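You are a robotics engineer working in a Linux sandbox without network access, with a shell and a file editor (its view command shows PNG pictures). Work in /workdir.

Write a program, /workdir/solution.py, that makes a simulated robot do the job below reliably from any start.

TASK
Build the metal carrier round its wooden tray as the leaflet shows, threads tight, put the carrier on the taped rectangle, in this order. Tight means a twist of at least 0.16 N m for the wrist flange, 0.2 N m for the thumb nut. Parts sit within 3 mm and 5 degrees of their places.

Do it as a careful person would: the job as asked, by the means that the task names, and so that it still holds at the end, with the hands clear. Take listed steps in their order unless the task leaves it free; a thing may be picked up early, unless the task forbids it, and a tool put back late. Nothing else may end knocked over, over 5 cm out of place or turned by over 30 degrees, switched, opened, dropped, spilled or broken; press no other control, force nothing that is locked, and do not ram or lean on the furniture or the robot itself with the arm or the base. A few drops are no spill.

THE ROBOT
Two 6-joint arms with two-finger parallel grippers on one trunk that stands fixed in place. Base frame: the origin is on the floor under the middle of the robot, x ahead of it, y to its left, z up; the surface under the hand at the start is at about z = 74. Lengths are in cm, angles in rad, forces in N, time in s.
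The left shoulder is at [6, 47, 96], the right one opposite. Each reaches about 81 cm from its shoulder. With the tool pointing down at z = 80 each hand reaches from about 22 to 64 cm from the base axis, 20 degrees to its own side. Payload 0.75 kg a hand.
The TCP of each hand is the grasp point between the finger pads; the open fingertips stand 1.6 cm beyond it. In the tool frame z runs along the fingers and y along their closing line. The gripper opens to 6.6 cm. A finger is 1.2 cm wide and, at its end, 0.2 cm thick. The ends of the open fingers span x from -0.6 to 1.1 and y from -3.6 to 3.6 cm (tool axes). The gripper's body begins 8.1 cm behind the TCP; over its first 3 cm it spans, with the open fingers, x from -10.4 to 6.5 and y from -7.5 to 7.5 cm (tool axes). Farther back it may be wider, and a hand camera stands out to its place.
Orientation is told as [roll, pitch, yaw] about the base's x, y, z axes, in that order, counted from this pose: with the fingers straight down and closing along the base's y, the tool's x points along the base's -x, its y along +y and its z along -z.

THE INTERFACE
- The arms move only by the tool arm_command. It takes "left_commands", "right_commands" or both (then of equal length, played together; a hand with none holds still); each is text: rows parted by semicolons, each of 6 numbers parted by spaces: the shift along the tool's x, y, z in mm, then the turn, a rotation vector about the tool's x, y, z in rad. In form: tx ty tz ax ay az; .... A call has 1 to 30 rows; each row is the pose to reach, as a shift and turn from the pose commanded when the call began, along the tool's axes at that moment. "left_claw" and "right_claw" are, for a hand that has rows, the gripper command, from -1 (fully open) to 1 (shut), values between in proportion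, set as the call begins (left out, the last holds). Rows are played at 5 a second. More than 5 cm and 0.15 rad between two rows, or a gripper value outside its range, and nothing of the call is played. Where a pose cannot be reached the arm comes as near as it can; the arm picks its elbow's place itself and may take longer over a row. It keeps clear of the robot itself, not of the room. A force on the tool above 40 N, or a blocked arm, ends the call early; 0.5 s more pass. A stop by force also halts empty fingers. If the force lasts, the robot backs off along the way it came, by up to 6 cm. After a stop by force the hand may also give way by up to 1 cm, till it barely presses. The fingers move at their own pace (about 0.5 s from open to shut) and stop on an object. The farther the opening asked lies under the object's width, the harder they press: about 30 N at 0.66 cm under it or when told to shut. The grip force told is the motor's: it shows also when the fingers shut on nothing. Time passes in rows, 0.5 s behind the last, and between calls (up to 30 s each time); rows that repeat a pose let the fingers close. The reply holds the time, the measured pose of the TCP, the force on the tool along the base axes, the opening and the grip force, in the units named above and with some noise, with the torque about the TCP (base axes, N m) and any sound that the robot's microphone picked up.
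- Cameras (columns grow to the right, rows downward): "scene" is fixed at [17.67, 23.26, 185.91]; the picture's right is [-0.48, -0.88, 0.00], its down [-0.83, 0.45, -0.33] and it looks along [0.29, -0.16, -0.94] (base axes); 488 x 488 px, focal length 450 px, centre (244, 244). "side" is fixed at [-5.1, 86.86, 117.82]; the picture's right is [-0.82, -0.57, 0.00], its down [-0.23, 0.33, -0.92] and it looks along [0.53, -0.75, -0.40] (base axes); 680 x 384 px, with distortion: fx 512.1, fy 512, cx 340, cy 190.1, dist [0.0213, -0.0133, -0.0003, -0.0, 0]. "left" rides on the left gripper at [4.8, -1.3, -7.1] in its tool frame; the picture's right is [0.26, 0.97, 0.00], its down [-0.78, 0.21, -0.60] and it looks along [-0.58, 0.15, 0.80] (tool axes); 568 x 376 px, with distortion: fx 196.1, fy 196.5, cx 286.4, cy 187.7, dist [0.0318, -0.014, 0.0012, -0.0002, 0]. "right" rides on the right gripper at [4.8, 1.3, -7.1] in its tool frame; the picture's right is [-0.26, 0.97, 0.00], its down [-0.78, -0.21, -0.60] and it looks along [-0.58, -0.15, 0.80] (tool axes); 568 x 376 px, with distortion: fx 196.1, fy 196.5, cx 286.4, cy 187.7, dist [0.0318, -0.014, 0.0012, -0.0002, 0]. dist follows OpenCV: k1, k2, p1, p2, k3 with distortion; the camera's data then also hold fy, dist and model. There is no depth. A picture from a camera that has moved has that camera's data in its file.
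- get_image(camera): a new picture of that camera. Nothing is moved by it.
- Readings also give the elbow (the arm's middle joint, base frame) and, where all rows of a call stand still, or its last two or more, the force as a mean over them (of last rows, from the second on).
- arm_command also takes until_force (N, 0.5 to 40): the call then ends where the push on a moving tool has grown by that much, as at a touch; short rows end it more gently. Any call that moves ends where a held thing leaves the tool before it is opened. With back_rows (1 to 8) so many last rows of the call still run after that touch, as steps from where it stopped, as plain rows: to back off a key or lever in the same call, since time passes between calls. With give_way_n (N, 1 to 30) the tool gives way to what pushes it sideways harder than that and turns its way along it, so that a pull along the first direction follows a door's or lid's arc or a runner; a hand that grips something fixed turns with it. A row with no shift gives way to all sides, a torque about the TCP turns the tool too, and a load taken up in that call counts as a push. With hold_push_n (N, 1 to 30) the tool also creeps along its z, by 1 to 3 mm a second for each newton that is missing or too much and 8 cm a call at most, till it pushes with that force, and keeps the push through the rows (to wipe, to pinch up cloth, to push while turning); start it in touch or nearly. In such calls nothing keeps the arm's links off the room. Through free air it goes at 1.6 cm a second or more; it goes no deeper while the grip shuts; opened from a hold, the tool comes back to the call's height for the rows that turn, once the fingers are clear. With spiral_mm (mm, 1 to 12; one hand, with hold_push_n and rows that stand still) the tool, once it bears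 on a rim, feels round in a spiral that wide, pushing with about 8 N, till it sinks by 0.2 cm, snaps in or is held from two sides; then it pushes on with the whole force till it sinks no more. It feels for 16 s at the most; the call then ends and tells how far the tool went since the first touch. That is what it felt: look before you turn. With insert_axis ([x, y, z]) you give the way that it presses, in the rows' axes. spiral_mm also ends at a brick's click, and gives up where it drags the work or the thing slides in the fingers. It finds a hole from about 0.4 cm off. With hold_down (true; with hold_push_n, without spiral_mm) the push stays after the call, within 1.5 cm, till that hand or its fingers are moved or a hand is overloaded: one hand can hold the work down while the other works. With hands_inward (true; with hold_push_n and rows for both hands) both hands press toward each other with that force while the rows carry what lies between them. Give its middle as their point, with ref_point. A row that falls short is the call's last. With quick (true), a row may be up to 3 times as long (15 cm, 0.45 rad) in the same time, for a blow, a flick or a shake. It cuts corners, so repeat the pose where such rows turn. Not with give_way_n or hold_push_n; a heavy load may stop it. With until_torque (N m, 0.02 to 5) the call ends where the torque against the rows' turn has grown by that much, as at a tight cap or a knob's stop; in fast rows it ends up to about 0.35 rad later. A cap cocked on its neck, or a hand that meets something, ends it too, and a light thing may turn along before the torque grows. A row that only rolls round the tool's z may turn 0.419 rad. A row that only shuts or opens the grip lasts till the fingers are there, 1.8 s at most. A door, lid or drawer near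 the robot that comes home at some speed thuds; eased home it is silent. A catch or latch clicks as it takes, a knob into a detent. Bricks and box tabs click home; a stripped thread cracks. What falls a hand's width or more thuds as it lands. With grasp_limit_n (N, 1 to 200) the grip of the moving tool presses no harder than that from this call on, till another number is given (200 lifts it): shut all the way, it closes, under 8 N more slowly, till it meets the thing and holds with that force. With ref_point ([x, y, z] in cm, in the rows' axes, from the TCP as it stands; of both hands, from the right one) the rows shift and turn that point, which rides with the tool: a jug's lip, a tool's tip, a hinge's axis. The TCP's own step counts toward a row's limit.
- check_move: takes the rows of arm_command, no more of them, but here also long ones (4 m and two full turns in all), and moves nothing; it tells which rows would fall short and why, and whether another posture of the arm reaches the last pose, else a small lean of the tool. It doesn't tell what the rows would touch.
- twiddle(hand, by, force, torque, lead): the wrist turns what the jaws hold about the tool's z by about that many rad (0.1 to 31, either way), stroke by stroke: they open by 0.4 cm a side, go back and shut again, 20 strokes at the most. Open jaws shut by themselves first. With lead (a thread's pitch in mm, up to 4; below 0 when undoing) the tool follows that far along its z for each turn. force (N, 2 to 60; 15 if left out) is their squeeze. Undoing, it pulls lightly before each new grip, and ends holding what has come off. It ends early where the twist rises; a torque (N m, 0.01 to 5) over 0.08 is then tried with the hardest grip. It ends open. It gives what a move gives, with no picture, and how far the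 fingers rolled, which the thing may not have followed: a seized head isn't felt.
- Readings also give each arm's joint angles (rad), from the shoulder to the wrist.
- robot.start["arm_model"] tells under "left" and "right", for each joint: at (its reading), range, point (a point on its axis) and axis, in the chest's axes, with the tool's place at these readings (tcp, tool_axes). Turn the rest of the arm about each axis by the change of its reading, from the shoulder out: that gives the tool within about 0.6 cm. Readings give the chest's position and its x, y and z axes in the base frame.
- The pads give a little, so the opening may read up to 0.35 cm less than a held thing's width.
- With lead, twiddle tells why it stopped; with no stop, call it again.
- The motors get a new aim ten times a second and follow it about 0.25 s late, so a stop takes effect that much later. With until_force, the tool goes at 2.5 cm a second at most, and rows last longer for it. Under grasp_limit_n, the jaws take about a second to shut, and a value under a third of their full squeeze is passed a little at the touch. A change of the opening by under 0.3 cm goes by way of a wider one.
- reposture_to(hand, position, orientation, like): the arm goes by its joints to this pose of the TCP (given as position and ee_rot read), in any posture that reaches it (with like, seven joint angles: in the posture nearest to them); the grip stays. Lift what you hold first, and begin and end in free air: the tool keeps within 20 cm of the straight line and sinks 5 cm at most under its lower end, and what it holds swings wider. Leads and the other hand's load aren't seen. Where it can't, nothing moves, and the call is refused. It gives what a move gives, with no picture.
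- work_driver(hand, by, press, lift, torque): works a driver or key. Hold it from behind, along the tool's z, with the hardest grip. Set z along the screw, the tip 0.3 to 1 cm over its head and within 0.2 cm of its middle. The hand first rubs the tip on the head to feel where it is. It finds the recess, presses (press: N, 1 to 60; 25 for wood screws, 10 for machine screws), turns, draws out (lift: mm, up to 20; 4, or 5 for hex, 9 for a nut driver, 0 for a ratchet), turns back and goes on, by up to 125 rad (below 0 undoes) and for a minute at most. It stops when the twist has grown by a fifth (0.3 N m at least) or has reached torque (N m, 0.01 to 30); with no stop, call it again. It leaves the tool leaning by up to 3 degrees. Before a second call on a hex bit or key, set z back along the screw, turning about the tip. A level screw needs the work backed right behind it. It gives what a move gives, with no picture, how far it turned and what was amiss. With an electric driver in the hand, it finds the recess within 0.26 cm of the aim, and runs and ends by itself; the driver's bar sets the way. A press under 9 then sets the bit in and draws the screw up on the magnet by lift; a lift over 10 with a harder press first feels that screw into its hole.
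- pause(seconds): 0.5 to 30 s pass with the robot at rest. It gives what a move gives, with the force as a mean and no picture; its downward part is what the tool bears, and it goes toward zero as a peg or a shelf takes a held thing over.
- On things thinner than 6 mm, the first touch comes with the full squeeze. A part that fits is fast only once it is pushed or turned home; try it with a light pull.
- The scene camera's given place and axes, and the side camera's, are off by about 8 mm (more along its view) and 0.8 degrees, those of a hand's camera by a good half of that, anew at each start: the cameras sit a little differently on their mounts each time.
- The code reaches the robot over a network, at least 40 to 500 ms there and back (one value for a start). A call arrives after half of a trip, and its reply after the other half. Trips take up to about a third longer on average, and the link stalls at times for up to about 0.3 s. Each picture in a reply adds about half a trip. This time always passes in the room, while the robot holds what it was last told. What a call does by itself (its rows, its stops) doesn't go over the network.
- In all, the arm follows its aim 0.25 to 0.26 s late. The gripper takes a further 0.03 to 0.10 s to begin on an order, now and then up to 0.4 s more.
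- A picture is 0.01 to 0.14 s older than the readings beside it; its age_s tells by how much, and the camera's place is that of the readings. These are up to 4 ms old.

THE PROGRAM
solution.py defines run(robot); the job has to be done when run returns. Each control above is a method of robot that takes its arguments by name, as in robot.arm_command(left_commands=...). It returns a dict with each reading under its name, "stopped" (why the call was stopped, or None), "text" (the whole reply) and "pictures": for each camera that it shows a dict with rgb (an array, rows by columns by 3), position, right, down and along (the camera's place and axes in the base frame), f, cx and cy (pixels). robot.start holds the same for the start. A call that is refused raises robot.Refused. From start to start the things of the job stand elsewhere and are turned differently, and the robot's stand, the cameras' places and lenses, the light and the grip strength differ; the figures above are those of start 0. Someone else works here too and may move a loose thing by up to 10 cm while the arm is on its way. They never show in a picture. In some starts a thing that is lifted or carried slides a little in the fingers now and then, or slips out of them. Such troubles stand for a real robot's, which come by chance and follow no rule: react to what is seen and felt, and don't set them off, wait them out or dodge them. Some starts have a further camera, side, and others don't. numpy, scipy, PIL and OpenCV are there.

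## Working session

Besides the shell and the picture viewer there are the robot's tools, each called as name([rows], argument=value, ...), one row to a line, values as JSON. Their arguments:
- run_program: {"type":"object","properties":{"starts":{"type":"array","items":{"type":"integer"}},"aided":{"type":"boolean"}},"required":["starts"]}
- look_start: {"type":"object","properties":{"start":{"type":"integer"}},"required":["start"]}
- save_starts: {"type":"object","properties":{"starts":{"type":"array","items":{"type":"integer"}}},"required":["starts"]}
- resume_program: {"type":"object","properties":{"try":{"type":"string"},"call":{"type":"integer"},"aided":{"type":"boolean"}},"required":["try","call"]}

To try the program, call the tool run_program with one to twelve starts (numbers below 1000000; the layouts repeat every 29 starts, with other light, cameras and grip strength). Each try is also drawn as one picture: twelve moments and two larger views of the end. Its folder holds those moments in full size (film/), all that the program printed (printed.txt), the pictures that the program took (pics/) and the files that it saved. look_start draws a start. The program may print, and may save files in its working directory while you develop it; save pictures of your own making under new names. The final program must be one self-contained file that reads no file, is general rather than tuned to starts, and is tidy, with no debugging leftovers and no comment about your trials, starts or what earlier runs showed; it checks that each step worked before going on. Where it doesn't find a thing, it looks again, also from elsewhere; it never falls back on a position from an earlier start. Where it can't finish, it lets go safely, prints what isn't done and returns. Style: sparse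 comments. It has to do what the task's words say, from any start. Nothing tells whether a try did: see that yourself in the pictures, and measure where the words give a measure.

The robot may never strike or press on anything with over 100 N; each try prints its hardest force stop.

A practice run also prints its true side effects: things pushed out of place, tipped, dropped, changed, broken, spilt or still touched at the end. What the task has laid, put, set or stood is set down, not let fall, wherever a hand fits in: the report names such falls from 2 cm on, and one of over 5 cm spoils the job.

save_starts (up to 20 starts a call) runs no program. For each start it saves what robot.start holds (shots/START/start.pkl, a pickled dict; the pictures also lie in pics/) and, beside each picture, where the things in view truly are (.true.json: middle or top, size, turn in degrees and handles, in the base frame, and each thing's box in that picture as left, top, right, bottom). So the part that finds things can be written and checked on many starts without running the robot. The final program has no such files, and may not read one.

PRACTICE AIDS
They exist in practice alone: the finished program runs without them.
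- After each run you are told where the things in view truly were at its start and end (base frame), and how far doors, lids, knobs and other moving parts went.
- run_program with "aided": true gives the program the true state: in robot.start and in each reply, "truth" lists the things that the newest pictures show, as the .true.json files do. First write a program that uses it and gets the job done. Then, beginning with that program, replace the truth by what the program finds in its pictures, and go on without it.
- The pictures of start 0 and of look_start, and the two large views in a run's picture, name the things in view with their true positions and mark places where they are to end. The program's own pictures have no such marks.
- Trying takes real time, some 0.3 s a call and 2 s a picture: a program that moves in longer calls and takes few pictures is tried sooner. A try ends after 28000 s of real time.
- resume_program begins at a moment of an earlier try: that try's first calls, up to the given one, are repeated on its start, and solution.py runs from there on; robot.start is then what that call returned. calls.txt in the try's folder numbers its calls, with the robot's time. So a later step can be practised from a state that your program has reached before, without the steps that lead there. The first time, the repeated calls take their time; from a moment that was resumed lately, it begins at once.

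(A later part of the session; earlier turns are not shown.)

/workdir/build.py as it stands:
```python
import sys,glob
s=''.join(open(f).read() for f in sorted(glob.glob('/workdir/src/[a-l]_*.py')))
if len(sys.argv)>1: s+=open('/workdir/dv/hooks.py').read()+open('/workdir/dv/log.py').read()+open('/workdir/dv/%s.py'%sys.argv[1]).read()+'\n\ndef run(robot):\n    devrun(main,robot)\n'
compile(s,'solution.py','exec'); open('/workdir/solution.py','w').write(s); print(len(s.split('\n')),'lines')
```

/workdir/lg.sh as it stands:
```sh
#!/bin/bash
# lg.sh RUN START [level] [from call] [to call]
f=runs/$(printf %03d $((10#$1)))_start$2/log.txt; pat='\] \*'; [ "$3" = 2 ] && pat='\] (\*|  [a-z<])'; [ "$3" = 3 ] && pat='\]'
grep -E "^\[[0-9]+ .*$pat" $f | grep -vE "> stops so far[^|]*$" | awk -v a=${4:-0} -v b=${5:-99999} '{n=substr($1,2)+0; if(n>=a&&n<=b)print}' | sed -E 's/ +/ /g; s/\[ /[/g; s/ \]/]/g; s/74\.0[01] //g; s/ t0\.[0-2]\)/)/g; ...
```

View /workdir/v/a.png

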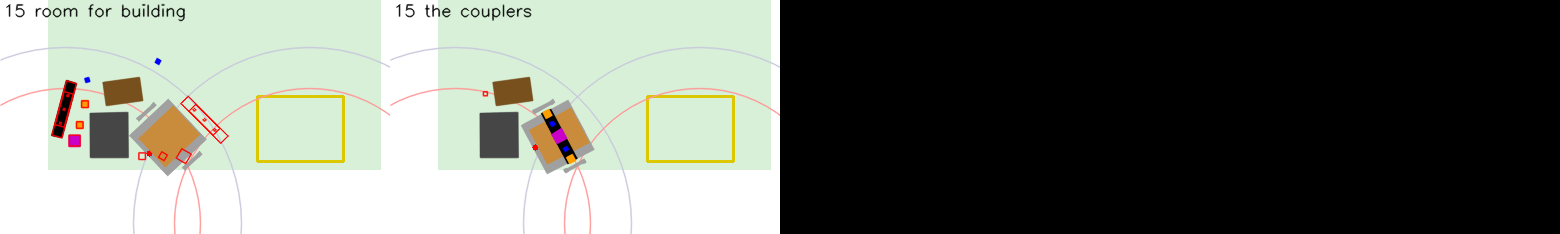

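```bash
cd /workdir && cat q14.py; python q14.py | sort -k1,1 | tail -60 | cut -c1-200
```

```text
import glob,re,numpy as np
for f in sorted(glob.glob('runs/0[12]*/log.txt')):
    L=open(f).read().split('\n')
    for i,l in enumerate(L):
        m=re.search(r'\* take (left|right) head \(([-\d.]+) ([-\d.]+).*lean(-?\d+) skew\S+ cost([\d.]+)',l)
        if m:
            s=(6,47) if m[1]=='left' else (6,-47); r=np.hypot(float(m[2])-s[0],float(m[3])-s[1])
            stops=0; end=''
            for k in L[i+1:]:
                stops+='stops so far' in k and 'stopped in' in k
                if re.search(r'\* (set_down|installed|TROUBLE)',k): end=k.split('* ')[1][:40]; break
            if float(m[5])>3 or stops: print(f[5:-8],m[1],'r%.1f'%r,'lean',m[4],'cost',m[5],'stops',stops,end)
014_start9 left r69.7 lean 45 cost 2.9 stops 4 TROUBLE the left arm is held up go<trave
015_start10 left r61.5 lean 15 cost 1.5 stops 3 TROUBLE the left arm is held up go<trave
015_start20 right r69.4 lean -45 cost 25.7 stops 2 set_down head (35.00 -1.50 74.00 y135.0 
015_start6 left r65.7 lean 30 cost 7.2 stops 0 set_down head (45.00 43.00 74.00 y-15.0 
015_start7 right r66.0 lean 30 cost 6.4 stops 0 TROUBLE the head is not where it should 
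015_start7 right r66.0 lean 30 cost 6.4 stops 0 TROUBLE the head is not where it should 
015_start7 right r66.0 lean 30 cost 6.5 stops 0 TROUBLE the head is not where it should 
015_start7 right r66.0 lean 30 cost 6.6 stops 0 TROUBLE the head is not where it should 
015_start7 right r66.1 lean 30 cost 7.0 stops 0 TROUBLE the head is not where it should 
015_start9 left r65.7 lean 30 cost 5.8 stops 1 installed head [-0.06 -0.06 0.12|0.2 -0.
017_start15 left r68.0 lean 45 cost 8.8 stops 0 set_down head (40.00 47.00 74.00 y0.0 t0
017_start17 right r58.7 lean 25 cost 8.4 stops 0 set_down head (37.00 -0.50 74.00 y150.0 
017_start17 right r59.2 lean 25 cost 8.4 stops 0 TROUBLE the head has slipped out check_h
017_start18 left r68.9 lean -45 cost 14.9 stops 2 set_down head (53.00 47.00 74.00 y120.0 
017_start19 left r66.4 lean 45 cost 12.1 stops 0 set_down head (39.50 47.00 74.00 y165.0 
017_start19 right r67.6 lean 48 cost 14.1 stops 0 set_down head (29.50 -15.00 74.00 y-90.0
017_start21 left r67.0 lean 45 cost 11.3 stops 0 set_down head (40.00 46.00 74.00 y0.0 t0
017_start24 left r64.2 lean -45 cost 4.0 stops 0 installed head [-0.02 0.20 0.10|-0.4 -0.
017_start25 left r65.5 lean 45 cost 5.0 stops 0 installed head [-0.02 -0.00 0.08|0.1 0.0
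017_start26 left r64.9 lean -45 cost 5.1 stops 0 installed head [-0.03 0.05 0.16|-0.7 -0.
017_start32 left r63.8 lean -45 cost 3.6 stops 0 installed head [0.01 0.10 0.01|-0.7 0.0 
018_start44 left r66.7 lean -45 cost 7.6 stops 0 set_down head (62.00 44.50 74.00 y-150.0
018_start64 left r69.1 lean 41 cost 22.8 stops 0 set_down head (37.50 43.50 74.00 y0.0 t0
018_start65 left r67.6 lean -45 cost 11.7 stops 0 set_down head (42.50 52.00 74.00 y-15.0 
018_start65 left r68.0 lean -45 cost 10.2 stops 0 TROUBLE the head has to be taken another
018_start65 left r72.4 lean 51 cost 27.6 stops 0 TROUBLE the head has to be taken another
018_start65 right r66.1 lean 45 cost 5.8 stops 0 TROUBLE the fingers miss the head grasp<
018_start65 right r66.2 lean 45 cost 5.8 stops 0 set_down head (36.50 -14.00 74.00 y105.0
018_start65 right r66.3 lean 45 cost 5.9 stops 0 TROUBLE the fingers miss the head grasp<
018_start65 right r66.4 lean 45 cost 6.0 stops 0 TROUBLE the fingers miss the head grasp<
018_start65 right r66.5 lean 45 cost 6.2 stops 0 TROUBLE the fingers miss the head grasp<
018_start65 right r66.6 lean 45 cost 6.4 stops 0 TROUBLE the fingers miss the head grasp<
018_start69 left r62.3 lean 15 cost 10.7 stops 0 set_down head (54.00 33.50 74.00 y-150.0
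018_start71 left r65.1 lean -45 cost 4.8 stops 0 installed head [0.02 0.03 0.06|0.3 -0.1 
020_start11 left r63.9 lean -30 cost 11.0 stops 0 set_down head (46.00 38.50 74.00 y-75.0 
020_start21 left r67.1 lean 45 cost 11.7 stops 0 set_down head (40.00 46.00 74.00 y0.0 t0
020_start26 left r63.0 lean -45 cost 3.2 stops 0 installed head [0.09 0.15 0.09|-0.3 -0.3
020_start28 right r56.6 lean 15 cost 3.6 stops 0 set_down head (31.00 -3.50 74.00 y-45.0 
020_start73 left r70.5 lean -45 cost 21.7 stops 7 TROUBLE the left arm is held up go<trave
020_start73 left r70.6 lean -45 cost 19.6 stops 7 TROUBLE the left arm is held up go<trave
020_start73 left r71.0 lean -45 cost 26.8 stops 0 TROUBLE the fingers do not get round the
020_start73 left r71.1 lean -45 cost 29.3 stops 7 TROUBLE the left arm is held up go<trave
020_start73 left r71.1 lean -45 cost 29.9 stops 0 TROUBLE the fingers do not get round the
020_start96 left r69.6 lean 51 cost 18.6 stops 0 set_down head (43.50 50.00 74.00 y0.0 t0
```

```bash
cd /workdir && time python dry.py 1000-1039 > dry_syn.txt 2>&1; grep -c . dry_syn.txt; grep "FAIL\|!" dry_syn.txt | cut -c1-400; echo; grep "FAIL\|!" dry_syn_020.txt | cut -c1-60; for f in dry_syn_020.txt dry_syn.txt; do grep -o "L:head[^ ]*" $f | grep -o "([0-9]*)" | tr -d '()' | sort -n | tail -12 | tr '\n' ' '; echo; done; ls runs | grep -E "^0(17|18|19|20)" | sed 's/.*start//' | awk '{c[$1%29]=c[$1%29]" "$1} END{for(i=0;i<29;i++) print i":"c[i]}' | tr '\n' ';'
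```

```text
40

1 3 4 4 5 6 7 7 7 12 14 14 
1 1 1 1 1 3 3 4 5 6 7 7 
0: 58 0;1: 30;2: 31 60 2 2;3: 32;4: 62 91;5: 63 5;6: 64;7: 65 7;8: 66;9: 67 96;10: 68 97;11: 69 11 11;12:;13: 71 13;14:;15: 15 44 73;16: 16;17: 17;18: 18;19: 19 19 19;20:;21: 21 21 21;22: 22 80;23:;24: 24 24;25: 25;26: 26 26 26;27: 85;28: 28 28;
real	4m20.860s
user	8m22.897s
sys	0m3.438s
```

```bash
cd /workdir && python build.py e11 && rm -rf src_021 && cp -r src src_021
```

```text
3167 lines
```

run_program(starts=[2,73,85,41,43,49,52,59,61,95,45,54], aided=true)

```text
start 2: the program ran to its end; ended at 2024 s after 1121 calls; force stops 1, the hardest at 40 N; side effects: none; picture: runs/021_start2/film.png
truly, at the start (base frame, cm): carrier middle [48.6, 1.0, 82.9], turned -97.0 degrees; short wooden tray middle [39.7, 27.0, 75.1], turned -80.0 degrees; inert cartridge middle [34.1, 47.7, 75.4], turned 3.0 degrees; inert cartridge middle [37.5, 47.7, 75.4], turned 3.0 degrees; inert cartridge middle [40.9, 47.8, 75.4], turned 3.0 degrees; inert cartridge middle [44.3, 47.8, 75.4], turned 3.0 degrees; inert cartridge middle [47.7, 47.8, 75.4], turned 3.0 degrees; pierced side plate middle [55.0, 41.6, 82.5], turned 5.0 degrees; pierced side plate middle [60.0, 42.0, 82.5], turned 5.0 degrees; air cylinder head middle [61.5, -37.1, 76.3], turned 64.0 degrees; thumb nut middle [31.2, 6.7, 74.7], turned 127.0 degrees; thumb nut middle [48.9, -22.5, 74.7], turned -116.0 degrees; wrist flange middle [65.4, 15.6, 75.8], turned -71.0 degrees; blue air coupler middle [55.1, 29.7, 75.4], turned 150.0 degrees; blue air coupler middle [63.7, -1.8, 75.4], turned -78.0 degrees; taped rectangle top [42.5, -28.5, 74.0], turned -90.0 degrees
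truly, at the end (base frame, cm): carrier middle [42.5, -28.6, 82.9], turned -90.0 degrees; short wooden tray middle [43.3, -28.5, 75.5], turned 90.0 degrees; inert cartridge middle [43.5, -28.7, 75.7], turned 17.0 degrees; inert cartridge middle [46.9, -28.7, 75.7], turned -179.0 degrees; inert cartridge middle [40.0, -28.7, 75.7], turned -179.0 degrees; inert cartridge middle [50.3, -28.6, 75.7], turned -179.0 degrees; inert cartridge middle [36.6, -28.7, 75.7], turned -6.0 degrees; pierced side plate middle [43.1, -20.5, 81.9], turned -90.0 degrees; pierced side plate middle [43.2, -36.7, 81.9], turned 90.0 degrees; air cylinder head middle [43.2, -28.6, 91.7], turned -90.0 degrees; thumb nut middle [43.1, -18.9, 90.9], turned 10.0 degrees; thumb nut middle [43.2, -38.3, 90.9], turned -134.0 degrees; wrist flange middle [43.2, -28.6, 94.6], turned -109.0 degrees; blue air coupler middle [43.1, -23.1, 94.1], turned 175.0 degrees; blue air coupler middle [43.2, -34.1, 94.1], turned -113.0 degrees; taped rectangle top [42.5, -28.5, 74.0], turned -90.0 degrees
[1121 2024s p257] real 2115 cpu 100

start 73: the program ran to its end; ended at 1641 s after 908 calls; force stops 0; side effects: none; picture: runs/021_start73/film.png
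truly, at the start (base frame, cm): carrier middle [56.9, -16.6, 82.9], turned -79.0 degrees; short wooden tray middle [45.7, 7.8, 75.1], turned -92.0 degrees; inert cartridge middle [33.4, 30.1, 75.4], turned 3.0 degrees; inert cartridge middle [36.8, 30.2, 75.4], turned 3.0 degrees; inert cartridge middle [40.2, 30.2, 75.4], turned 3.0 degrees; inert cartridge middle [43.6, 30.2, 75.4], turned 3.0 degrees; inert cartridge middle [47.0, 30.2, 75.4], turned 3.0 degrees; pierced side plate middle [54.6, 24.6, 82.5], turned 8.0 degrees; pierced side plate middle [59.5, 25.2, 82.5], turned 8.0 degrees; air cylinder head middle [42.0, -47.5, 76.3], turned 65.0 degrees; thumb nut middle [31.9, -25.6, 74.7], turned -74.0 degrees; thumb nut middle [29.9, -35.6, 74.7], turned -160.0 degrees; wrist flange middle [36.7, -14.9, 75.8], turned -108.0 degrees; blue air coupler middle [68.6, 11.4, 75.4], turned -117.0 degrees; blue air coupler middle [61.4, 38.6, 75.4], turned -166.0 degrees; taped rectangle top [42.5, -43.5, 74.0], turned -90.0 degrees
truly, at the end (base frame, cm): carrier middle [42.6, -43.5, 82.9], turned -90.0 degrees; short wooden tray middle [43.5, -43.4, 75.5], turned -90.0 degrees; inert cartridge middle [50.6, -43.2, 75.7], turned 178.0 degrees; inert cartridge middle [39.9, -43.2, 75.7], turned -177.0 degrees; inert cartridge middle [47.2, -43.2, 75.7], turned -179.0 degrees; inert cartridge middle [43.8, -43.2, 75.7], turned 178.0 degrees; inert cartridge middle [36.5, -43.2, 75.7], turned 1.0 degrees; pierced side plate middle [43.3, -35.4, 81.9], turned 90.0 degrees; pierced side plate middle [43.4, -51.6, 81.9], turned 90.0 degrees; air cylinder head middle [43.3, -43.5, 91.7], turned 90.0 degrees; thumb nut middle [43.3, -33.8, 90.9], turned 113.0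 degrees; thumb nut middle [43.4, -53.2, 90.9], turned -7.0 degrees; wrist flange middle [43.3, -43.5, 94.6], turned -5.0 degrees; blue air coupler middle [43.3, -49.0, 94.1], turned 80.0 degrees; blue air coupler middle [43.3, -38.0, 94.1], turned -37.0 degrees; taped rectangle top [42.5, -43.5, 74.0], turned -90.0 degrees
[908 1641s p215] real 1700 cpu 85

start 85: the program ran to its end; ended at 1490 s after 822 calls; force stops 0; side effects: none; picture: runs/021_start85/film.png
truly, at the start (base frame, cm): carrier middle [39.7, -5.5, 82.9], turned -85.0 degrees; short wooden tray middle [34.3, 21.4, 75.1], turned -95.0 degrees; inert cartridge middle [27.1, 44.1, 75.4], turned 4.0 degrees; inert cartridge middle [30.5, 44.2, 75.4], turned 4.0 degrees; inert cartridge middle [33.9, 44.3, 75.4], turned 4.0 degrees; inert cartridge middle [37.3, 44.4, 75.4], turned 4.0 degrees; inert cartridge middle [40.7, 44.5, 75.4], turned 4.0 degrees; pierced side plate middle [50.2, 32.6, 82.5], turned 21.0 degrees; pierced side plate middle [54.9, 34.4, 82.5], turned 21.0 degrees; air cylinder head middle [56.6, -41.7, 76.3], turned 12.0 degrees; thumb nut middle [23.3, 5.9, 74.7], turned 174.0 degrees; thumb nut middle [49.8, -26.7, 74.7], turned -179.0 degrees; wrist flange middle [60.3, -13.2, 75.8], turned 44.0 degrees; blue air coupler middle [61.5, -6.2, 75.4], turned -17.0 degrees; blue air coupler middle [67.0, 35.8, 75.4], turned -65.0 degrees; taped rectangle top [37.5, -33.5, 74.0], turned -90.0 degrees
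truly, at the end (base frame, cm): carrier middle [37.5, -33.5, 82.9], turned -89.0 degrees; short wooden tray middle [38.4, -33.4, 75.5], turned 91.0 degrees; inert cartridge middle [38.3, -33.3, 75.7], turned 4.0 degrees; inert cartridge middle [45.3, -33.2, 75.7], turned 156.0 degrees; inert cartridge middle [31.6, -33.4, 75.7], turned 4.0 degrees; inert cartridge middle [35.1, -33.5, 75.7], turned -179.0 degrees; inert cartridge middle [41.7, -33.5, 75.7], turned -178.0 degrees; pierced side plate middle [38.1, -25.5, 81.9], turned -89.0 degrees; pierced side plate middle [38.4, -41.6, 81.9], turned 91.0 degrees; air cylinder head middle [38.2, -33.6, 91.7], turned -89.0 degrees; thumb nut middle [38.1, -23.8, 90.9], turned -45.0 degrees; thumb nut middle [38.3, -43.2, 90.9], turned -165.0 degrees; wrist flange middle [38.2, -33.6, 94.6], turned -63.0 degrees; blue air coupler middle [38.3, -39.1, 94.1], turned 97.0 degrees; blue air coupler middle [38.2, -28.1, 94.1], turned -29.0 degrees; taped rectangle top [37.5, -33.5, 74.0], turned -90.0 degrees
[822 1490s p203] real 1615 cpu 80

start 41: the program ran to its end; ended at 1858 s after 1069 calls; force stops 0; side effects: none; picture: runs/021_start41/film.png
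truly, at the start (base frame, cm): carrier middle [40.6, -2.5, 82.9], turned -85.0 degrees; short wooden tray middle [35.0, 25.0, 75.1], turned -87.0 degrees; inert cartridge middle [28.3, 41.7, 75.4], turned 2.0 degrees; inert cartridge middle [31.7, 41.7, 75.4], turned 2.0 degrees; inert cartridge middle [35.1, 41.6, 75.4], turned 2.0 degrees; inert cartridge middle [38.5, 41.6, 75.4], turned 2.0 degrees; inert cartridge middle [41.9, 41.6, 75.4], turned 2.0 degrees; pierced side plate middle [55.0, 30.0, 82.5], turned 31.0 degrees; pierced side plate middle [59.3, 32.6, 82.5], turned 31.0 degrees; air cylinder head middle [60.1, -34.1, 76.3], turned -74.0 degrees; thumb nut middle [25.7, 6.1, 74.7], turned 64.0 degrees; thumb nut middle [23.7, -11.1, 74.7], turned -42.0 degrees; wrist flange middle [61.7, 16.6, 75.8], turned -29.0 degrees; blue air coupler middle [56.3, 13.5, 75.4], turned 171.0 degrees; blue air coupler middle [65.2, -16.1, 75.4], turned 164.0 degrees; taped rectangle top [37.5, -33.5, 74.0], turned -90.0 degrees
truly, at the end (base frame, cm): carrier middle [37.4, -33.4, 82.9], turned -90.0 degrees; short wooden tray middle [38.3, -33.3, 75.5], turned 90.0 degrees; inert cartridge middle [31.3, -33.3, 75.7], turned 1.0 degrees; inert cartridge middle [38.2, -33.2, 75.7], turned 27.0 degrees; inert cartridge middle [45.0, -33.2, 75.7], turned 175.0 degrees; inert cartridge middle [41.6, -33.3, 75.7], turned -178.0 degrees; inert cartridge middle [35.1, -33.4, 75.7], turned -180.0 degrees; pierced side plate middle [38.1, -25.3, 81.9], turned -90.0 degrees; pierced side plate middle [38.1, -41.6, 81.9], turned 90.0 degrees; air cylinder head middle [38.2, -33.5, 91.7], turned -90.0 degrees; thumb nut middle [38.2, -23.7, 90.9], turned 29.0 degrees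; thumb nut middle [38.1, -43.1, 90.9], turned -110.0 degrees; wrist flange middle [38.2, -33.5, 94.6], turned -146.0 degrees; blue air coupler middle [38.2, -28.0, 94.1], turned 161.0 degrees; blue air coupler middle [38.2, -39.0, 94.1], turned -68.0 degrees; taped rectangle top [37.5, -33.5, 74.0], turned -90.0 degrees
[1069 1858s p257] real 1940 cpu 92

start 43: the program ran to its end; ended at 1727 s after 843 calls; force stops 0; side effects: none; picture: runs/021_start43/film.png
truly, at the start (base frame, cm): carrier middle [41.3, -8.9, 82.9], turned -86.0 degrees; short wooden tray middle [38.1, 16.0, 75.1], turned -102.0 degrees; inert cartridge middle [25.9, 41.5, 75.4], turned 0.0 degrees; inert cartridge middle [29.3, 41.4, 75.4], turned 0.0 degrees; inert cartridge middle [32.7, 41.2, 75.4], turned 0.0 degrees; inert cartridge middle [36.1, 41.0, 75.4], turned 0.0 degrees; inert cartridge middle [39.5, 40.8, 75.4], turned 0.0 degrees; pierced side plate middle [54.6, 30.6, 82.5], turned 10.0 degrees; pierced side plate middle [59.5, 31.4, 82.5], turned 10.0 degrees; air cylinder head middle [37.5, -40.1, 76.3], turned -121.0 degrees; thumb nut middle [26.0, -16.0, 74.7], turned 126.0 degrees; thumb nut middle [60.3, -20.7, 74.7], turned -138.0 degrees; wrist flange middle [53.2, 12.2, 75.8], turned -168.0 degrees; blue air coupler middle [53.1, 41.6, 75.4], turned 54.0 degrees; blue air coupler middle [59.4, 18.5, 75.4], turned -178.0 degrees; taped rectangle top [37.5, -38.5, 74.0], turned -90.0 degrees
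truly, at the end (base frame, cm): carrier middle [37.4, -38.5, 82.9], turned -90.0 degrees; short wooden tray middle [38.3, -38.3, 75.5], turned -90.0 degrees; inert cartridge middle [38.5, -38.2, 75.7], turned 177.0 degrees; inert cartridge middle [31.4, -38.2, 75.7], turned 3.0 degrees; inert cartridge middle [45.0, -38.2, 75.7], turned 1.0 degrees; inert cartridge middle [35.1, -38.3, 75.7], turned -180.0 degrees; inert cartridge middle [41.7, -38.1, 75.7], turned -177.0 degrees; pierced side plate middle [38.2, -30.4, 81.9], turned -90.0 degrees; pierced side plate middle [38.2, -46.6, 81.9], turned 90.0 degrees; air cylinder head middle [38.1, -38.6, 91.7], turned 90.0 degrees; thumb nut middle [38.1, -28.8, 90.9], turned -30.0 degrees; thumb nut middle [38.1, -48.2, 90.9], turned -112.0 degrees; wrist flange middle [38.1, -38.6, 94.6], turned 54.0 degrees; blue air coupler middle [38.1, -33.1, 94.1], turned 114.0 degrees; blue air coupler middle [38.1, -44.1, 94.1], turned 35.0 degrees; taped rectangle top [37.5, -38.5, 74.0], turned -90.0 degrees
[843 1727s p198] real 1787 cpu 81

start 49: the program ran to its end; ended at 1552 s after 949 calls; force stops 4, the hardest at 40 N; side effects: none; picture: runs/021_start49/film.png
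truly, at the start (base frame, cm): carrier middle [43.3, -3.5, 82.9], turned -87.0 degrees; short wooden tray middle [39.5, 24.4, 75.1], turned -99.0 degrees; inert cartridge middle [34.2, 47.9, 75.4], turned -21.0 degrees; inert cartridge middle [37.3, 46.6, 75.4], turned -21.0 degrees; inert cartridge middle [40.4, 45.2, 75.4], turned -21.0 degrees; inert cartridge middle [43.5, 43.8, 75.4], turned -21.0 degrees; inert cartridge middle [46.6, 42.4, 75.4], turned -21.0 degrees; pierced side plate middle [59.3, 36.1, 82.5], turned 17.0 degrees; pierced side plate middle [64.1, 37.5, 82.5], turned 17.0 degrees; air cylinder head middle [72.5, -28.6, 76.3], turned 15.0 degrees; thumb nut middle [28.5, 6.6, 74.7], turned 24.0 degrees; thumb nut middle [55.0, -31.1, 74.7], turned 146.0 degrees; wrist flange middle [61.6, 11.3, 75.8], turned -103.0 degrees; blue air coupler middle [61.9, 25.7, 75.4], turned 107.0 degrees; blue air coupler middle [59.6, 6.1, 75.4], turned -148.0 degrees; taped rectangle top [42.5, -33.5, 74.0], turned -90.0 degrees
truly, at the end (base frame, cm): carrier middle [42.4, -33.4, 82.9], turned -90.0 degrees; short wooden tray middle [43.2, -33.3, 75.5], turned 90.0 degrees; inert cartridge middle [43.1, -33.2, 75.7], turned 3.0 degrees; inert cartridge middle [50.3, -33.3, 75.7], turned 177.0 degrees; inert cartridge middle [36.6, -33.2, 75.7], turned 2.0 degrees; inert cartridge middle [39.9, -33.2, 75.7], turned -179.0 degrees; inert cartridge middle [46.9, -33.2, 75.7], turned -179.0 degrees; pierced side plate middle [43.1, -25.4, 81.9], turned -90.0 degrees; pierced side plate middle [43.2, -41.5, 81.9], turned 90.0 degrees; air cylinder head middle [43.1, -33.5, 91.7], turned 90.0 degrees; thumb nut middle [43.1, -23.7, 90.9], turned 33.0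 degrees; thumb nut middle [43.1, -43.1, 90.9], turned -167.0 degrees; wrist flange middle [43.1, -33.5, 94.6], turned 103.0 degrees; blue air coupler middle [43.1, -28.0, 94.1], turned 75.0 degrees; blue air coupler middle [43.1, -39.0, 94.1], turned 68.0 degrees; taped rectangle top [42.5, -33.5, 74.0], turned -90.0 degrees
[949 1552s p230] real 1742 cpu 89

start 52: the program ran to its end; ended at 785 s after 422 calls; force stops 0; side effects: fr stand tipped; picture: runs/021_start52/film.png
truly, at the start (base frame, cm): carrier middle [45.6, -6.2, 82.9], turned -89.0 degrees; short wooden tray middle [37.9, 18.7, 75.1], turned -80.0 degrees; inert cartridge middle [31.3, 37.4, 75.4], turned 9.0 degrees; inert cartridge middle [34.7, 37.8, 75.4], turned 9.0 degrees; inert cartridge middle [38.1, 38.1, 75.4], turned 9.0 degrees; inert cartridge middle [41.5, 38.5, 75.4], turned 9.0 degrees; inert cartridge middle [44.9, 38.8, 75.4], turned 9.0 degrees; pierced side plate middle [60.4, 20.3, 82.5], turned -18.0 degrees; pierced side plate middle [65.1, 18.7, 82.5], turned -18.0 degrees; air cylinder head middle [47.3, -38.9, 76.3], turned -106.0 degrees; thumb nut middle [30.7, -18.5, 74.7], turned -150.0 degrees; thumb nut middle [32.3, -32.8, 74.7], turned 5.0 degrees; wrist flange middle [63.6, -20.2, 75.8], turned -66.0 degrees; blue air coupler middle [60.9, -10.2, 75.4], turned 149.0 degrees; blue air coupler middle [64.7, 43.0, 75.4], turned 82.0 degrees; taped rectangle top [42.5, -38.5, 74.0], turned -90.0 degrees
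truly, at the end (base frame, cm): carrier middle [37.8, 15.7, 82.9], turned -119.0 degrees; short wooden tray middle [38.4, 15.3, 75.5], turned 61.0 degrees; inert cartridge middle [38.7, 15.2, 75.7], turned 144.0 degrees; inert cartridge middle [32.6, 18.4, 75.7], turned -26.0 degrees; inert cartridge middle [41.6, 13.5, 75.7], turned 151.0 degrees; inert cartridge middle [35.1, 17.0, 75.7], turned -33.0 degrees; inert cartridge middle [44.1, 12.1, 75.7], turned -27.0 degrees; pierced side plate middle [42.3, 22.4, 81.9], turned -119.0 degrees; pierced side plate middle [35.9, -3.6, 79.4], turned 179.0 degrees; air cylinder head middle [47.3, -38.9, 76.3], turned -106.0 degrees; thumb nut middle [30.7, -18.5, 74.7], turned -150.0 degrees; thumb nut middle [32.3, -32.8, 74.7], turned 5.0 degrees; wrist flange middle [63.6, -20.2, 75.8], turned -66.0 degrees; blue air coupler middle [60.9, -10.2, 75.4], turned 149.0 degrees; blue air coupler middle [64.7, 43.0, 75.4], turned 82.0 degrees; taped rectangle top [42.5, -38.5, 74.0], turned -90.0 degrees
                                                ~^^^^^^^^^^^^^^^
  File "solution.py", line 3087, in _
    say('* TROUBLE',trouble,'<'.join(x.name for x in tb[::-1] if x.name not in('_','<lambda>'))[:90]); snap(B); return f(B,trouble)
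                                                                                                                       ~^^^^^^^^^^^
  File "solution.py", line 2812, in recover
    self.find(thing)
    ~~~~~~~~~^^^^^^^
  File "solution.py", line 1834, in find
    raise Lost(f"the {thing.name} is nowhere to be seen")
<run_path>.Lost: the rack is nowhere to be seen

[422 784s p148] real 818 cpu 61

start 59: the program ran to its end; ended at 1585 s after 827 calls; force stops 0; side effects: none; picture: runs/021_start59/film.png
truly, at the start (base frame, cm): carrier middle [53.2, 1.7, 82.9], turned 6.0 degrees; short wooden tray middle [40.0, 26.4, 75.1], turned 119.0 degrees; inert cartridge middle [32.6, 46.5, 75.4], turned 6.0 degrees; inert cartridge middle [36.0, 46.7, 75.4], turned 6.0 degrees; inert cartridge middle [39.4, 46.9, 75.4], turned 6.0 degrees; inert cartridge middle [42.8, 47.1, 75.4], turned 6.0 degrees; inert cartridge middle [46.2, 47.3, 75.4], turned 6.0 degrees; pierced side plate middle [66.1, 43.6, 82.5], turned -32.0 degrees; pierced side plate middle [70.4, 41.0, 82.5], turned -32.0 degrees; air cylinder head middle [57.1, -28.7, 76.3], turned 133.0 degrees; thumb nut middle [31.6, -5.7, 74.7], turned 73.0 degrees; thumb nut middle [33.7, -26.1, 74.7], turned -73.0 degrees; wrist flange middle [61.7, 23.8, 75.8], turned -106.0 degrees; blue air coupler middle [66.0, 18.2, 75.4], turned -174.0 degrees; blue air coupler middle [55.1, 31.7, 75.4], turned -58.0 degrees; taped rectangle top [42.5, -28.5, 74.0], turned -90.0 degrees
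truly, at the end (base frame, cm): carrier middle [42.4, -28.5, 82.9], turned 89.0 degrees; short wooden tray middle [41.5, -28.4, 75.5], turned 89.0 degrees; inert cartridge middle [41.7, -28.2, 75.7], turned -177.0 degrees; inert cartridge middle [48.1, -28.3, 75.7], turned -17.0 degrees; inert cartridge middle [35.0, -28.1, 75.7], turned -4.0 degrees; inert cartridge middle [38.3, -28.2, 75.7], turned 2.0 degrees; inert cartridge middle [45.2, -28.2, 75.7], turned 2.0 degrees; pierced side plate middle [41.5, -36.6, 81.9], turned -91.0 degrees; pierced side plate middle [41.8, -20.4, 81.9], turned -91.0 degrees; air cylinder head middle [41.7, -28.5, 91.7], turned -91.0 degrees; thumb nut middle [41.5, -38.2, 90.9], turned 152.0 degrees; thumb nut middle [41.8, -18.8, 90.9], turned 91.0 degrees; wrist flange middle [41.7, -28.5, 94.6], turned 170.0 degrees; blue air coupler middle [41.8, -23.0, 94.1], turned 45.0 degrees; blue air coupler middle [41.6, -34.0, 94.1], turned 122.0 degrees; taped rectangle top [42.5, -28.5, 74.0], turned -90.0 degrees
[827 1585s p207] real 1652 cpu 76

start 61: the program ran to its end; ended at 1541 s after 860 calls; force stops 0; side effects: none; picture: runs/021_start61/film.png
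truly, at the start (base frame, cm): carrier middle [41.9, -7.1, 82.9], turned 176.0 degrees; short wooden tray middle [39.5, 21.4, 75.1], turned -86.0 degrees; inert cartridge middle [30.0, 40.7, 75.4], turned 6.0 degrees; inert cartridge middle [33.4, 40.8, 75.4], turned 6.0 degrees; inert cartridge middle [36.8, 41.0, 75.4], turned 6.0 degrees; inert cartridge middle [40.1, 41.2, 75.4], turned 6.0 degrees; inert cartridge middle [43.5, 41.4, 75.4], turned 6.0 degrees; pierced side plate middle [53.2, 32.8, 82.5], turned 7.0 degrees; pierced side plate middle [58.2, 33.4, 82.5], turned 7.0 degrees; air cylinder head middle [47.5, -31.7, 76.3], turned 18.0 degrees; thumb nut middle [38.9, 8.7, 74.7], turned -54.0 degrees; thumb nut middle [61.2, -5.9, 74.7], turned -82.0 degrees; wrist flange middle [74.7, 32.9, 75.8], turned -74.0 degrees; blue air coupler middle [64.4, 18.8, 75.4], turned -118.0 degrees; blue air coupler middle [62.8, -30.8, 75.4], turned -32.0 degrees; taped rectangle top [42.5, -38.5, 74.0], turned -90.0 degrees
truly, at the end (base frame, cm): carrier middle [42.4, -38.6, 82.9], turned -90.0 degrees; short wooden tray middle [43.3, -38.4, 75.5], turned -90.0 degrees; inert cartridge middle [43.3, -38.2, 75.7], turned 6.0 degrees; inert cartridge middle [50.3, -38.2, 75.7], turned 178.0 degrees; inert cartridge middle [36.5, -38.3, 75.7], turned 3.0 degrees; inert cartridge middle [39.8, -38.2, 75.7], turned -178.0 degrees; inert cartridge middle [46.9, -38.2, 75.7], turned -179.0 degrees; pierced side plate middle [43.1, -30.5, 81.9], turned 90.0 degrees; pierced side plate middle [43.3, -46.4, 81.9], turned 90.0 degrees; air cylinder head middle [43.2, -38.5, 91.7], turned -90.0 degrees; thumb nut middle [43.1, -28.9, 90.9], turned 0.0 degrees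; thumb nut middle [43.2, -48.3, 90.9], turned 118.0 degrees; wrist flange middle [43.2, -38.5, 94.6], turned -59.0 degrees; blue air coupler middle [43.2, -33.0, 94.1], turned 6.0 degrees; blue air coupler middle [43.3, -44.0, 94.1], turned 96.0 degrees; taped rectangle top [42.5, -38.5, 74.0], turned -90.0 degrees
[860 1541s p210] real 1686 cpu 78

start 95: the program ran to its end; ended at 1827 s after 919 calls; force stops 0; side effects: none; picture: runs/021_start95/film.png
truly, at the start (base frame, cm): carrier middle [36.9, -11.9, 82.9], turned 91.0 degrees; short wooden tray middle [38.2, 15.4, 75.1], turned -85.0 degrees; inert cartridge middle [27.9, 45.8, 75.4], turned -8.0 degrees; inert cartridge middle [31.2, 45.1, 75.4], turned -8.0 degrees; inert cartridge middle [34.5, 44.5, 75.4], turned -8.0 degrees; inert cartridge middle [37.9, 43.9, 75.4], turned -8.0 degrees; inert cartridge middle [41.2, 43.2, 75.4], turned -8.0 degrees; pierced side plate middle [59.2, 35.8, 82.5], turned -17.0 degrees; pierced side plate middle [63.9, 34.3, 82.5], turned -17.0 degrees; air cylinder head middle [59.0, -42.9, 76.3], turned 61.0 degrees; thumb nut middle [52.3, 2.1, 74.7], turned 152.0 degrees; thumb nut middle [43.8, -29.5, 74.7], turned -25.0 degrees; wrist flange middle [54.2, 18.5, 75.8], turned -100.0 degrees; blue air coupler middle [57.9, -16.8, 75.4], turned -4.0 degrees; blue air coupler middle [62.7, 15.3, 75.4], turned -35.0 degrees; taped rectangle top [37.5, -33.5, 74.0], turned -90.0 degrees
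truly, at the end (base frame, cm): carrier middle [37.5, -33.3, 82.9], turned 90.0 degrees; short wooden tray middle [36.7, -33.3, 75.5], turned -90.0 degrees; inert cartridge middle [43.8, -33.3, 75.7], turned -180.0 degrees; inert cartridge middle [36.7, -33.5, 75.7], turned -176.0 degrees; inert cartridge middle [29.8, -33.4, 75.7], turned -6.0 degrees; inert cartridge middle [33.4, -33.3, 75.7], turned 3.0 degrees; inert cartridge middle [40.2, -33.2, 75.7], turned 4.0 degrees; pierced side plate middle [36.8, -41.4, 81.9], turned 90.0 degrees; pierced side plate middle [36.8, -25.2, 81.9], turned 90.0 degrees; air cylinder head middle [36.8, -33.4, 91.7], turned -90.0 degrees; thumb nut middle [36.7, -43.0, 90.9], turned -143.0 degrees; thumb nut middle [36.8, -23.6, 90.9], turned 49.0 degrees; wrist flange middle [36.8, -33.4, 94.6], turned -41.0 degrees; blue air coupler middle [36.9, -27.9, 94.1], turned 52.0 degrees; blue air coupler middle [36.8, -38.9, 94.1], turned -125.0 degrees; taped rectangle top [37.5, -33.5, 74.0], turned -90.0 degrees
[919 1826s p215] real 1812 cpu 81

start 45: the program ran to its end; ended at 1848 s after 900 calls; force stops 0; side effects: none; picture: runs/021_start45/film.png
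truly, at the start (base frame, cm): carrier middle [38.3, -15.9, 82.9], turned -93.0 degrees; short wooden tray middle [36.6, 15.7, 75.1], turned -87.0 degrees; inert cartridge middle [28.9, 41.7, 75.4], turned -7.0 degrees; inert cartridge middle [32.2, 41.1, 75.4], turned -7.0 degrees; inert cartridge middle [35.6, 40.5, 75.4], turned -7.0 degrees; inert cartridge middle [38.9, 40.0, 75.4], turned -7.0 degrees; inert cartridge middle [42.3, 39.4, 75.4], turned -7.0 degrees; pierced side plate middle [52.4, 34.6, 82.5], turned -16.0 degrees; pierced side plate middle [57.2, 33.2, 82.5], turned -16.0 degrees; air cylinder head middle [58.0, -25.7, 76.3], turned -79.0 degrees; thumb nut middle [23.5, -13.7, 74.7], turned 89.0 degrees; thumb nut middle [56.0, 1.2, 74.7], turned 41.0 degrees; wrist flange middle [57.8, 14.4, 75.8], turned -133.0 degrees; blue air coupler middle [70.0, 28.9, 75.4], turned 0.0 degrees; blue air coupler middle [59.7, -11.1, 75.4], turned -150.0 degrees; taped rectangle top [37.5, -38.5, 74.0], turned -90.0 degrees
truly, at the end (base frame, cm): carrier middle [37.5, -38.2, 82.9], turned -90.0 degrees; short wooden tray middle [38.2, -38.1, 75.5], turned -90.0 degrees; inert cartridge middle [38.3, -38.1, 75.7], turned 11.0 degrees; inert cartridge middle [31.1, -37.9, 75.7], turned 1.0 degrees; inert cartridge middle [45.2, -37.9, 75.7], turned 178.0 degrees; inert cartridge middle [41.7, -38.1, 75.7], turned -168.0 degrees; inert cartridge middle [34.7, -38.1, 75.7], turned -176.0 degrees; pierced side plate middle [38.1, -30.2, 81.9], turned -90.0 degrees; pierced side plate middle [38.2, -46.3, 81.9], turned 90.0 degrees; air cylinder head middle [38.3, -38.2, 91.7], turned 90.0 degrees; thumb nut middle [38.2, -47.9, 90.9], turned -76.0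 degrees; thumb nut middle [38.2, -28.5, 90.9], turned -152.0 degrees; wrist flange middle [38.3, -38.2, 94.6], turned 139.0 degrees; blue air coupler middle [38.2, -32.7, 94.1], turned -95.0 degrees; blue air coupler middle [38.3, -43.7, 94.1], turned -26.0 degrees; taped rectangle top [37.5, -38.5, 74.0], turned -90.0 degrees
[900 1847s p211] real 1878 cpu 78

start 54: the program ran to its end; ended at 1575 s after 897 calls; force stops 0; side effects: none; picture: runs/021_start54/film.png
truly, at the start (base frame, cm): carrier middle [49.1, 1.2, 82.9], turned -8.0 degrees; short wooden tray middle [41.8, 25.0, 75.1], turned 2.0 degrees; inert cartridge middle [33.7, 46.2, 75.4], turned 5.0 degrees; inert cartridge middle [37.0, 46.4, 75.4], turned 5.0 degrees; inert cartridge middle [40.4, 46.6, 75.4], turned 5.0 degrees; inert cartridge middle [43.8, 46.7, 75.4], turned 5.0 degrees; inert cartridge middle [47.2, 46.9, 75.4], turned 5.0 degrees; pierced side plate middle [54.3, 36.3, 82.5], turned 6.0 degrees; pierced side plate middle [59.3, 36.9, 82.5], turned 6.0 degrees; air cylinder head middle [57.2, -41.3, 76.3], turned 29.0 degrees; thumb nut middle [30.1, 11.7, 74.7], turned 36.0 degrees; thumb nut middle [30.7, 0.7, 74.7], turned -39.0 degrees; wrist flange middle [58.7, 53.0, 75.8], turned -98.0 degrees; blue air coupler middle [63.4, 24.5, 75.4], turned 168.0 degrees; blue air coupler middle [29.7, 32.4, 75.4], turned -111.0 degrees; taped rectangle top [42.5, -28.5, 74.0], turned -90.0 degrees
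truly, at the end (base frame, cm): carrier middle [42.3, -28.5, 82.9], turned -90.0 degrees; short wooden tray middle [43.1, -28.4, 75.5], turned 90.0 degrees; inert cartridge middle [43.3, -28.3, 75.7], turned 177.0 degrees; inert cartridge middle [49.9, -28.5, 75.7], turned 5.0 degrees; inert cartridge middle [36.4, -28.4, 75.7], turned 4.0 degrees; inert cartridge middle [39.7, -28.2, 75.7], turned -179.0 degrees; inert cartridge middle [46.7, -28.2, 75.7], turned -178.0 degrees; pierced side plate middle [42.9, -20.4, 81.9], turned -90.0 degrees; pierced side plate middle [43.0, -36.6, 81.9], turned 90.0 degrees; air cylinder head middle [43.0, -28.5, 91.7], turned -90.0 degrees; thumb nut middle [42.9, -18.8, 90.9], turned 60.0 degrees; thumb nut middle [43.0, -38.2, 90.9], turned 100.0 degrees; wrist flange middle [43.0, -28.5, 94.6], turned -164.0 degrees; blue air coupler middle [43.0, -34.0, 94.1], turned 129.0 degrees; blue air coupler middle [43.0, -23.0, 94.1], turned -19.0 degrees; taped rectangle top [42.5, -28.5, 74.0], turned -90.0 degrees
[897 1575s p217] real 1695 cpu 81
```

```bash
cd /workdir && W=200 ./lg.sh 021 52 3 | tail -45
```

```text
[343 634s p114] hunt 113 right rack ('(43.11 24.13 y60.6)', 'tilt0.0', 'sh0.70') {}
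[346 642s p115] 114 left rack sh0.54 ti0.13 pa0.69 off1.9 d [-0.04 0.51 -0.03] [-0. 0.1 0.2]
[346 642s p115] 114 left rack sh0.54 ti0.13 pa0.49 off1.8 d [-0.91 -1.77 -0.13] [0.3 -0.1 1.5]
[348 644s p116] 115 left rack sh0.41 ti0.47 pa0.71 off1.5 d [0.14 0.3 -0.] [0.1 -0.1 0.7]
[348 644s p116] 115 left rack sh0.37 ti0.45 pa0.63 off2.6 d [-1.96 1. 0.31] [0. -0. 6.7]
[350 646s p117] 116 left rack sh0.40 ti0.15 pa0.44 off1.3 d [0.21 0.27 -0.01] [-0. -0. 0.7]
[350 646s p117] 116 left rack sh0.37 ti0.15 pa0.80 off2.4 d [-0.62 1.25 -0.43] [0.3 -0. 0.7]
[352 649s p118] hunt 117 left rack NO {}
[354 652s p119] hunt 118 left rack NO {}
[357 658s p120] hunt 119 right rack NO {}
[359 661s p121] hunt 120 right rack NO {}
[361 665s p122] hunt 121 right rack NO {}
[364 674s p123] hunt 122 left rack NO {}
[366 676s p124] hunt 123 left rack NO {}
[369 684s p125] hunt 124 right rack NO {}
[371 686s p126] hunt 125 right rack NO {}
[374 695s p127] hunt 126 left rack NO {}
[376 697s p128] hunt 127 left rack NO {}
[378 702s p129] hunt 128 scene rack NO {}
[381 706s p130] hunt 129 scene rack NO {}
[383 713s p131] hunt 130 left rack NO {}
[385 716s p132] hunt 131 left rack NO {}
[387 719s p133] hunt 132 left rack NO {}
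[390 725s p134] hunt 133 right rack NO {}
[392 727s p135] hunt 134 right rack NO {}
[394 731s p136] hunt 135 right rack NO {}
[397 739s p137] hunt 136 left rack NO {}
[399 742s p138] hunt 137 left rack NO {}
[402 747s p139] hunt 138 right rack NO {}
[404 750s p140] hunt 139 right rack NO {}
[406 755s p141] hunt 140 right rack ('(40.28 25.94 y175.5)', 'tilt0.0', 'sh0.53') {}
[409 765s p142] 141 left rack sh0.27 ti0.05 pa0.71 off2.5 d [-0.72 0.18 -0.02] [-0. -0. -0.]
[409 765s p142] 141 left rack sh0.42 ti0.12 pa0.65 off3.3 d [-1.73 -2.18 -0.06] [0.8 -0.2 10.1]
[411 767s p143] 142 left rack sh0.29 ti0.18 pa0.54 off2.0 d [-0.2 0.55 -0.03] [-0. 0. 1.1]
[411 767s p143] 142 left rack sh0.39 ti0.48 pa0.77 off3.1 d [-2.33 -3.03 -0.07] [-0.1 -0.1 -2.2]
[413 769s p144] 143 left rack sh0.33 ti0.20 pa0.63 off2.4 d [-0.19 0.74 -0.02] [0. -0. 0.6]
[413 769s p144] 143 left rack sh0.40 ti0.36 pa0.81 off3.0 d [-1.72 -3.16 -0.06] [0.2 -0.2 3.9]
[415 771s p145] hunt 144 left rack NO {}
[417 774s p146] hunt 145 left rack NO {}
[420 782s p147] hunt 146 right rack NO {}
[422 784s p148] hunt 147 right rack NO {}
[422 784s p148] Traceback (most recent call last):
[422 784s p148] real 818 cpu 61
[422 784s p148] left x [-0.7 -0.52 0.76 2.1 -0.02 -2.51] [0.53 -0.01 -0.43] [-0.46 -0.24 -0.08] stick [0.5 2.1 -1.1 -0. 0.2 -0.1]
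[422 784s p148] right x [-1.62 -0.54 0.9 3.39 0.88 1.24] [-0.67 -0.6 1.05] [-0.09 -0.08 0.03] stick [0.4 -0.7 0.1 0.2 -0.1 0.3]
```

```bash
cd /workdir && for s in 2 73 85 41 43 49 52 59 61 95 45 54; do echo "== $s"; grep -h "TROUBLE\|\* END\|\* DROP" runs/021_start$s/log.txt | cut -c1-170; done
```

```text
== 2
[156 310s p54] * DROP cartridge (43.28 40.98 93.32 y-89.6 t1.1) 15 51
[159 313s p55] * TROUBLE the cartridge has slipped out check_hold<lodge2<install<persist
[199 379s p65] * DROP cartridge (43.18 39.29 87.71 y-23.0 t1.3) 15 62
[202 382s p66] * TROUBLE the cartridge has slipped out check_hold<lodge2<install<persist
[242 452s p76] * DROP cartridge (36.73 22.05 89.72 y-89.0 t7.9) 34 49
[245 456s p77] * TROUBLE the cartridge has slipped out check_hold<lodge2<install<persist
[257 479s p80] * TROUBLE the fingers do not get round the cartridge come_to<grasp<take<fetch<install<persist
[265 490s p82] * TROUBLE the fingers do not get round the cartridge come_to<grasp<take<fetch<install<persist
[271 498s p83] * TROUBLE the fingers do not get round the cartridge come_to<grasp<take<fetch<install<persist
[335 604s p97] * TROUBLE the carrier was in the way of the cartridge make_way<fetch<install<persist
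[340 613s p98] * TROUBLE the fingers do not get round the cartridge come_to<grasp<take<fetch<install<persist
[346 622s p99] * TROUBLE the fingers do not get round the cartridge come_to<grasp<take<fetch<install<persist
[352 631s p100] * TROUBLE the fingers do not get round the cartridge come_to<grasp<take<fetch<install<persist
[365 646s p103] * TROUBLE the fingers do not get round the cartridge come_to<grasp<take<fetch<install<persist
[1121 2024s p257] * END []
== 73
[908 1641s p215] * END []
== 85
[822 1490s p203] * END []
== 41
[797 1399s p202] * TROUBLE the head is not where it should be measure<sight<align<aim<insert<lodge<lodge2<install<persist
[1069 1858s p257] * END []
== 43
[191 400s p55] * TROUBLE the cartridge has slipped out check_hold<glance<take<fetch<install<persist
[208 428s p59] * TROUBLE the cartridge has slipped out check_hold<glance<take<fetch<install<persist
[843 1727s p198] * END []
== 49
[949 1552s p230] * END []
== 52
[189 356s p60] * TROUBLE the cartridge has to be taken anew way_in<align<aim<insert<lodge<lodge2<install<persist
[255 470s p79] * TROUBLE there is no place to put the plate down put_aside<way_in<align<aim<insert<lodge<lodge2<install<persist
[262 493s p81] * TROUBLE there is no place to put the plate down put_aside<way_in<align<aim<insert<lodge<lodge2<install<persist
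[275 521s p87] * TROUBLE the carrier is not where it should be measure<sight<align<aim<insert<lodge<lodge2<install<persist
[315 585s p101] * TROUBLE the plate is not where it should be measure<come_to<grasp<take<fetch<install<persist
    try: play_steps(B); B.withdraw(); say('* END',B.undone)
    say('* TROUBLE',trouble,'<'.join(x.name for x in tb[::-1] if x.name not in('_','<lambda>'))[:90]); snap(B); return f(B,trouble)
== 59
[704 1354s p172] * TROUBLE the coupler is not where it should be measure<come_to<grasp<take<carry<relay<<genexpr><fetch<install<persist
[827 1585s p207] * END []
== 61
[311 546s p97] * TROUBLE the head is not where it should be measure<come_to<grasp<take<fetch<install<persist
[584 1038s p152] * TROUBLE the fingers do not get round the nut come_to<poise<wrench<tighten<persist
[860 1541s p210] * END []
== 95
[58 130s p26] * TROUBLE the tray is not where it should be measure<come_to<grasp<take<fetch<install<persist
[254 504s p80] * TROUBLE the plate has slipped out check_hold<glance<take<fetch<install<persist
[919 1826s p215] * END []
== 45
[900 1847s p211] * END []
== 54
[897 1575s p217] * END []
```

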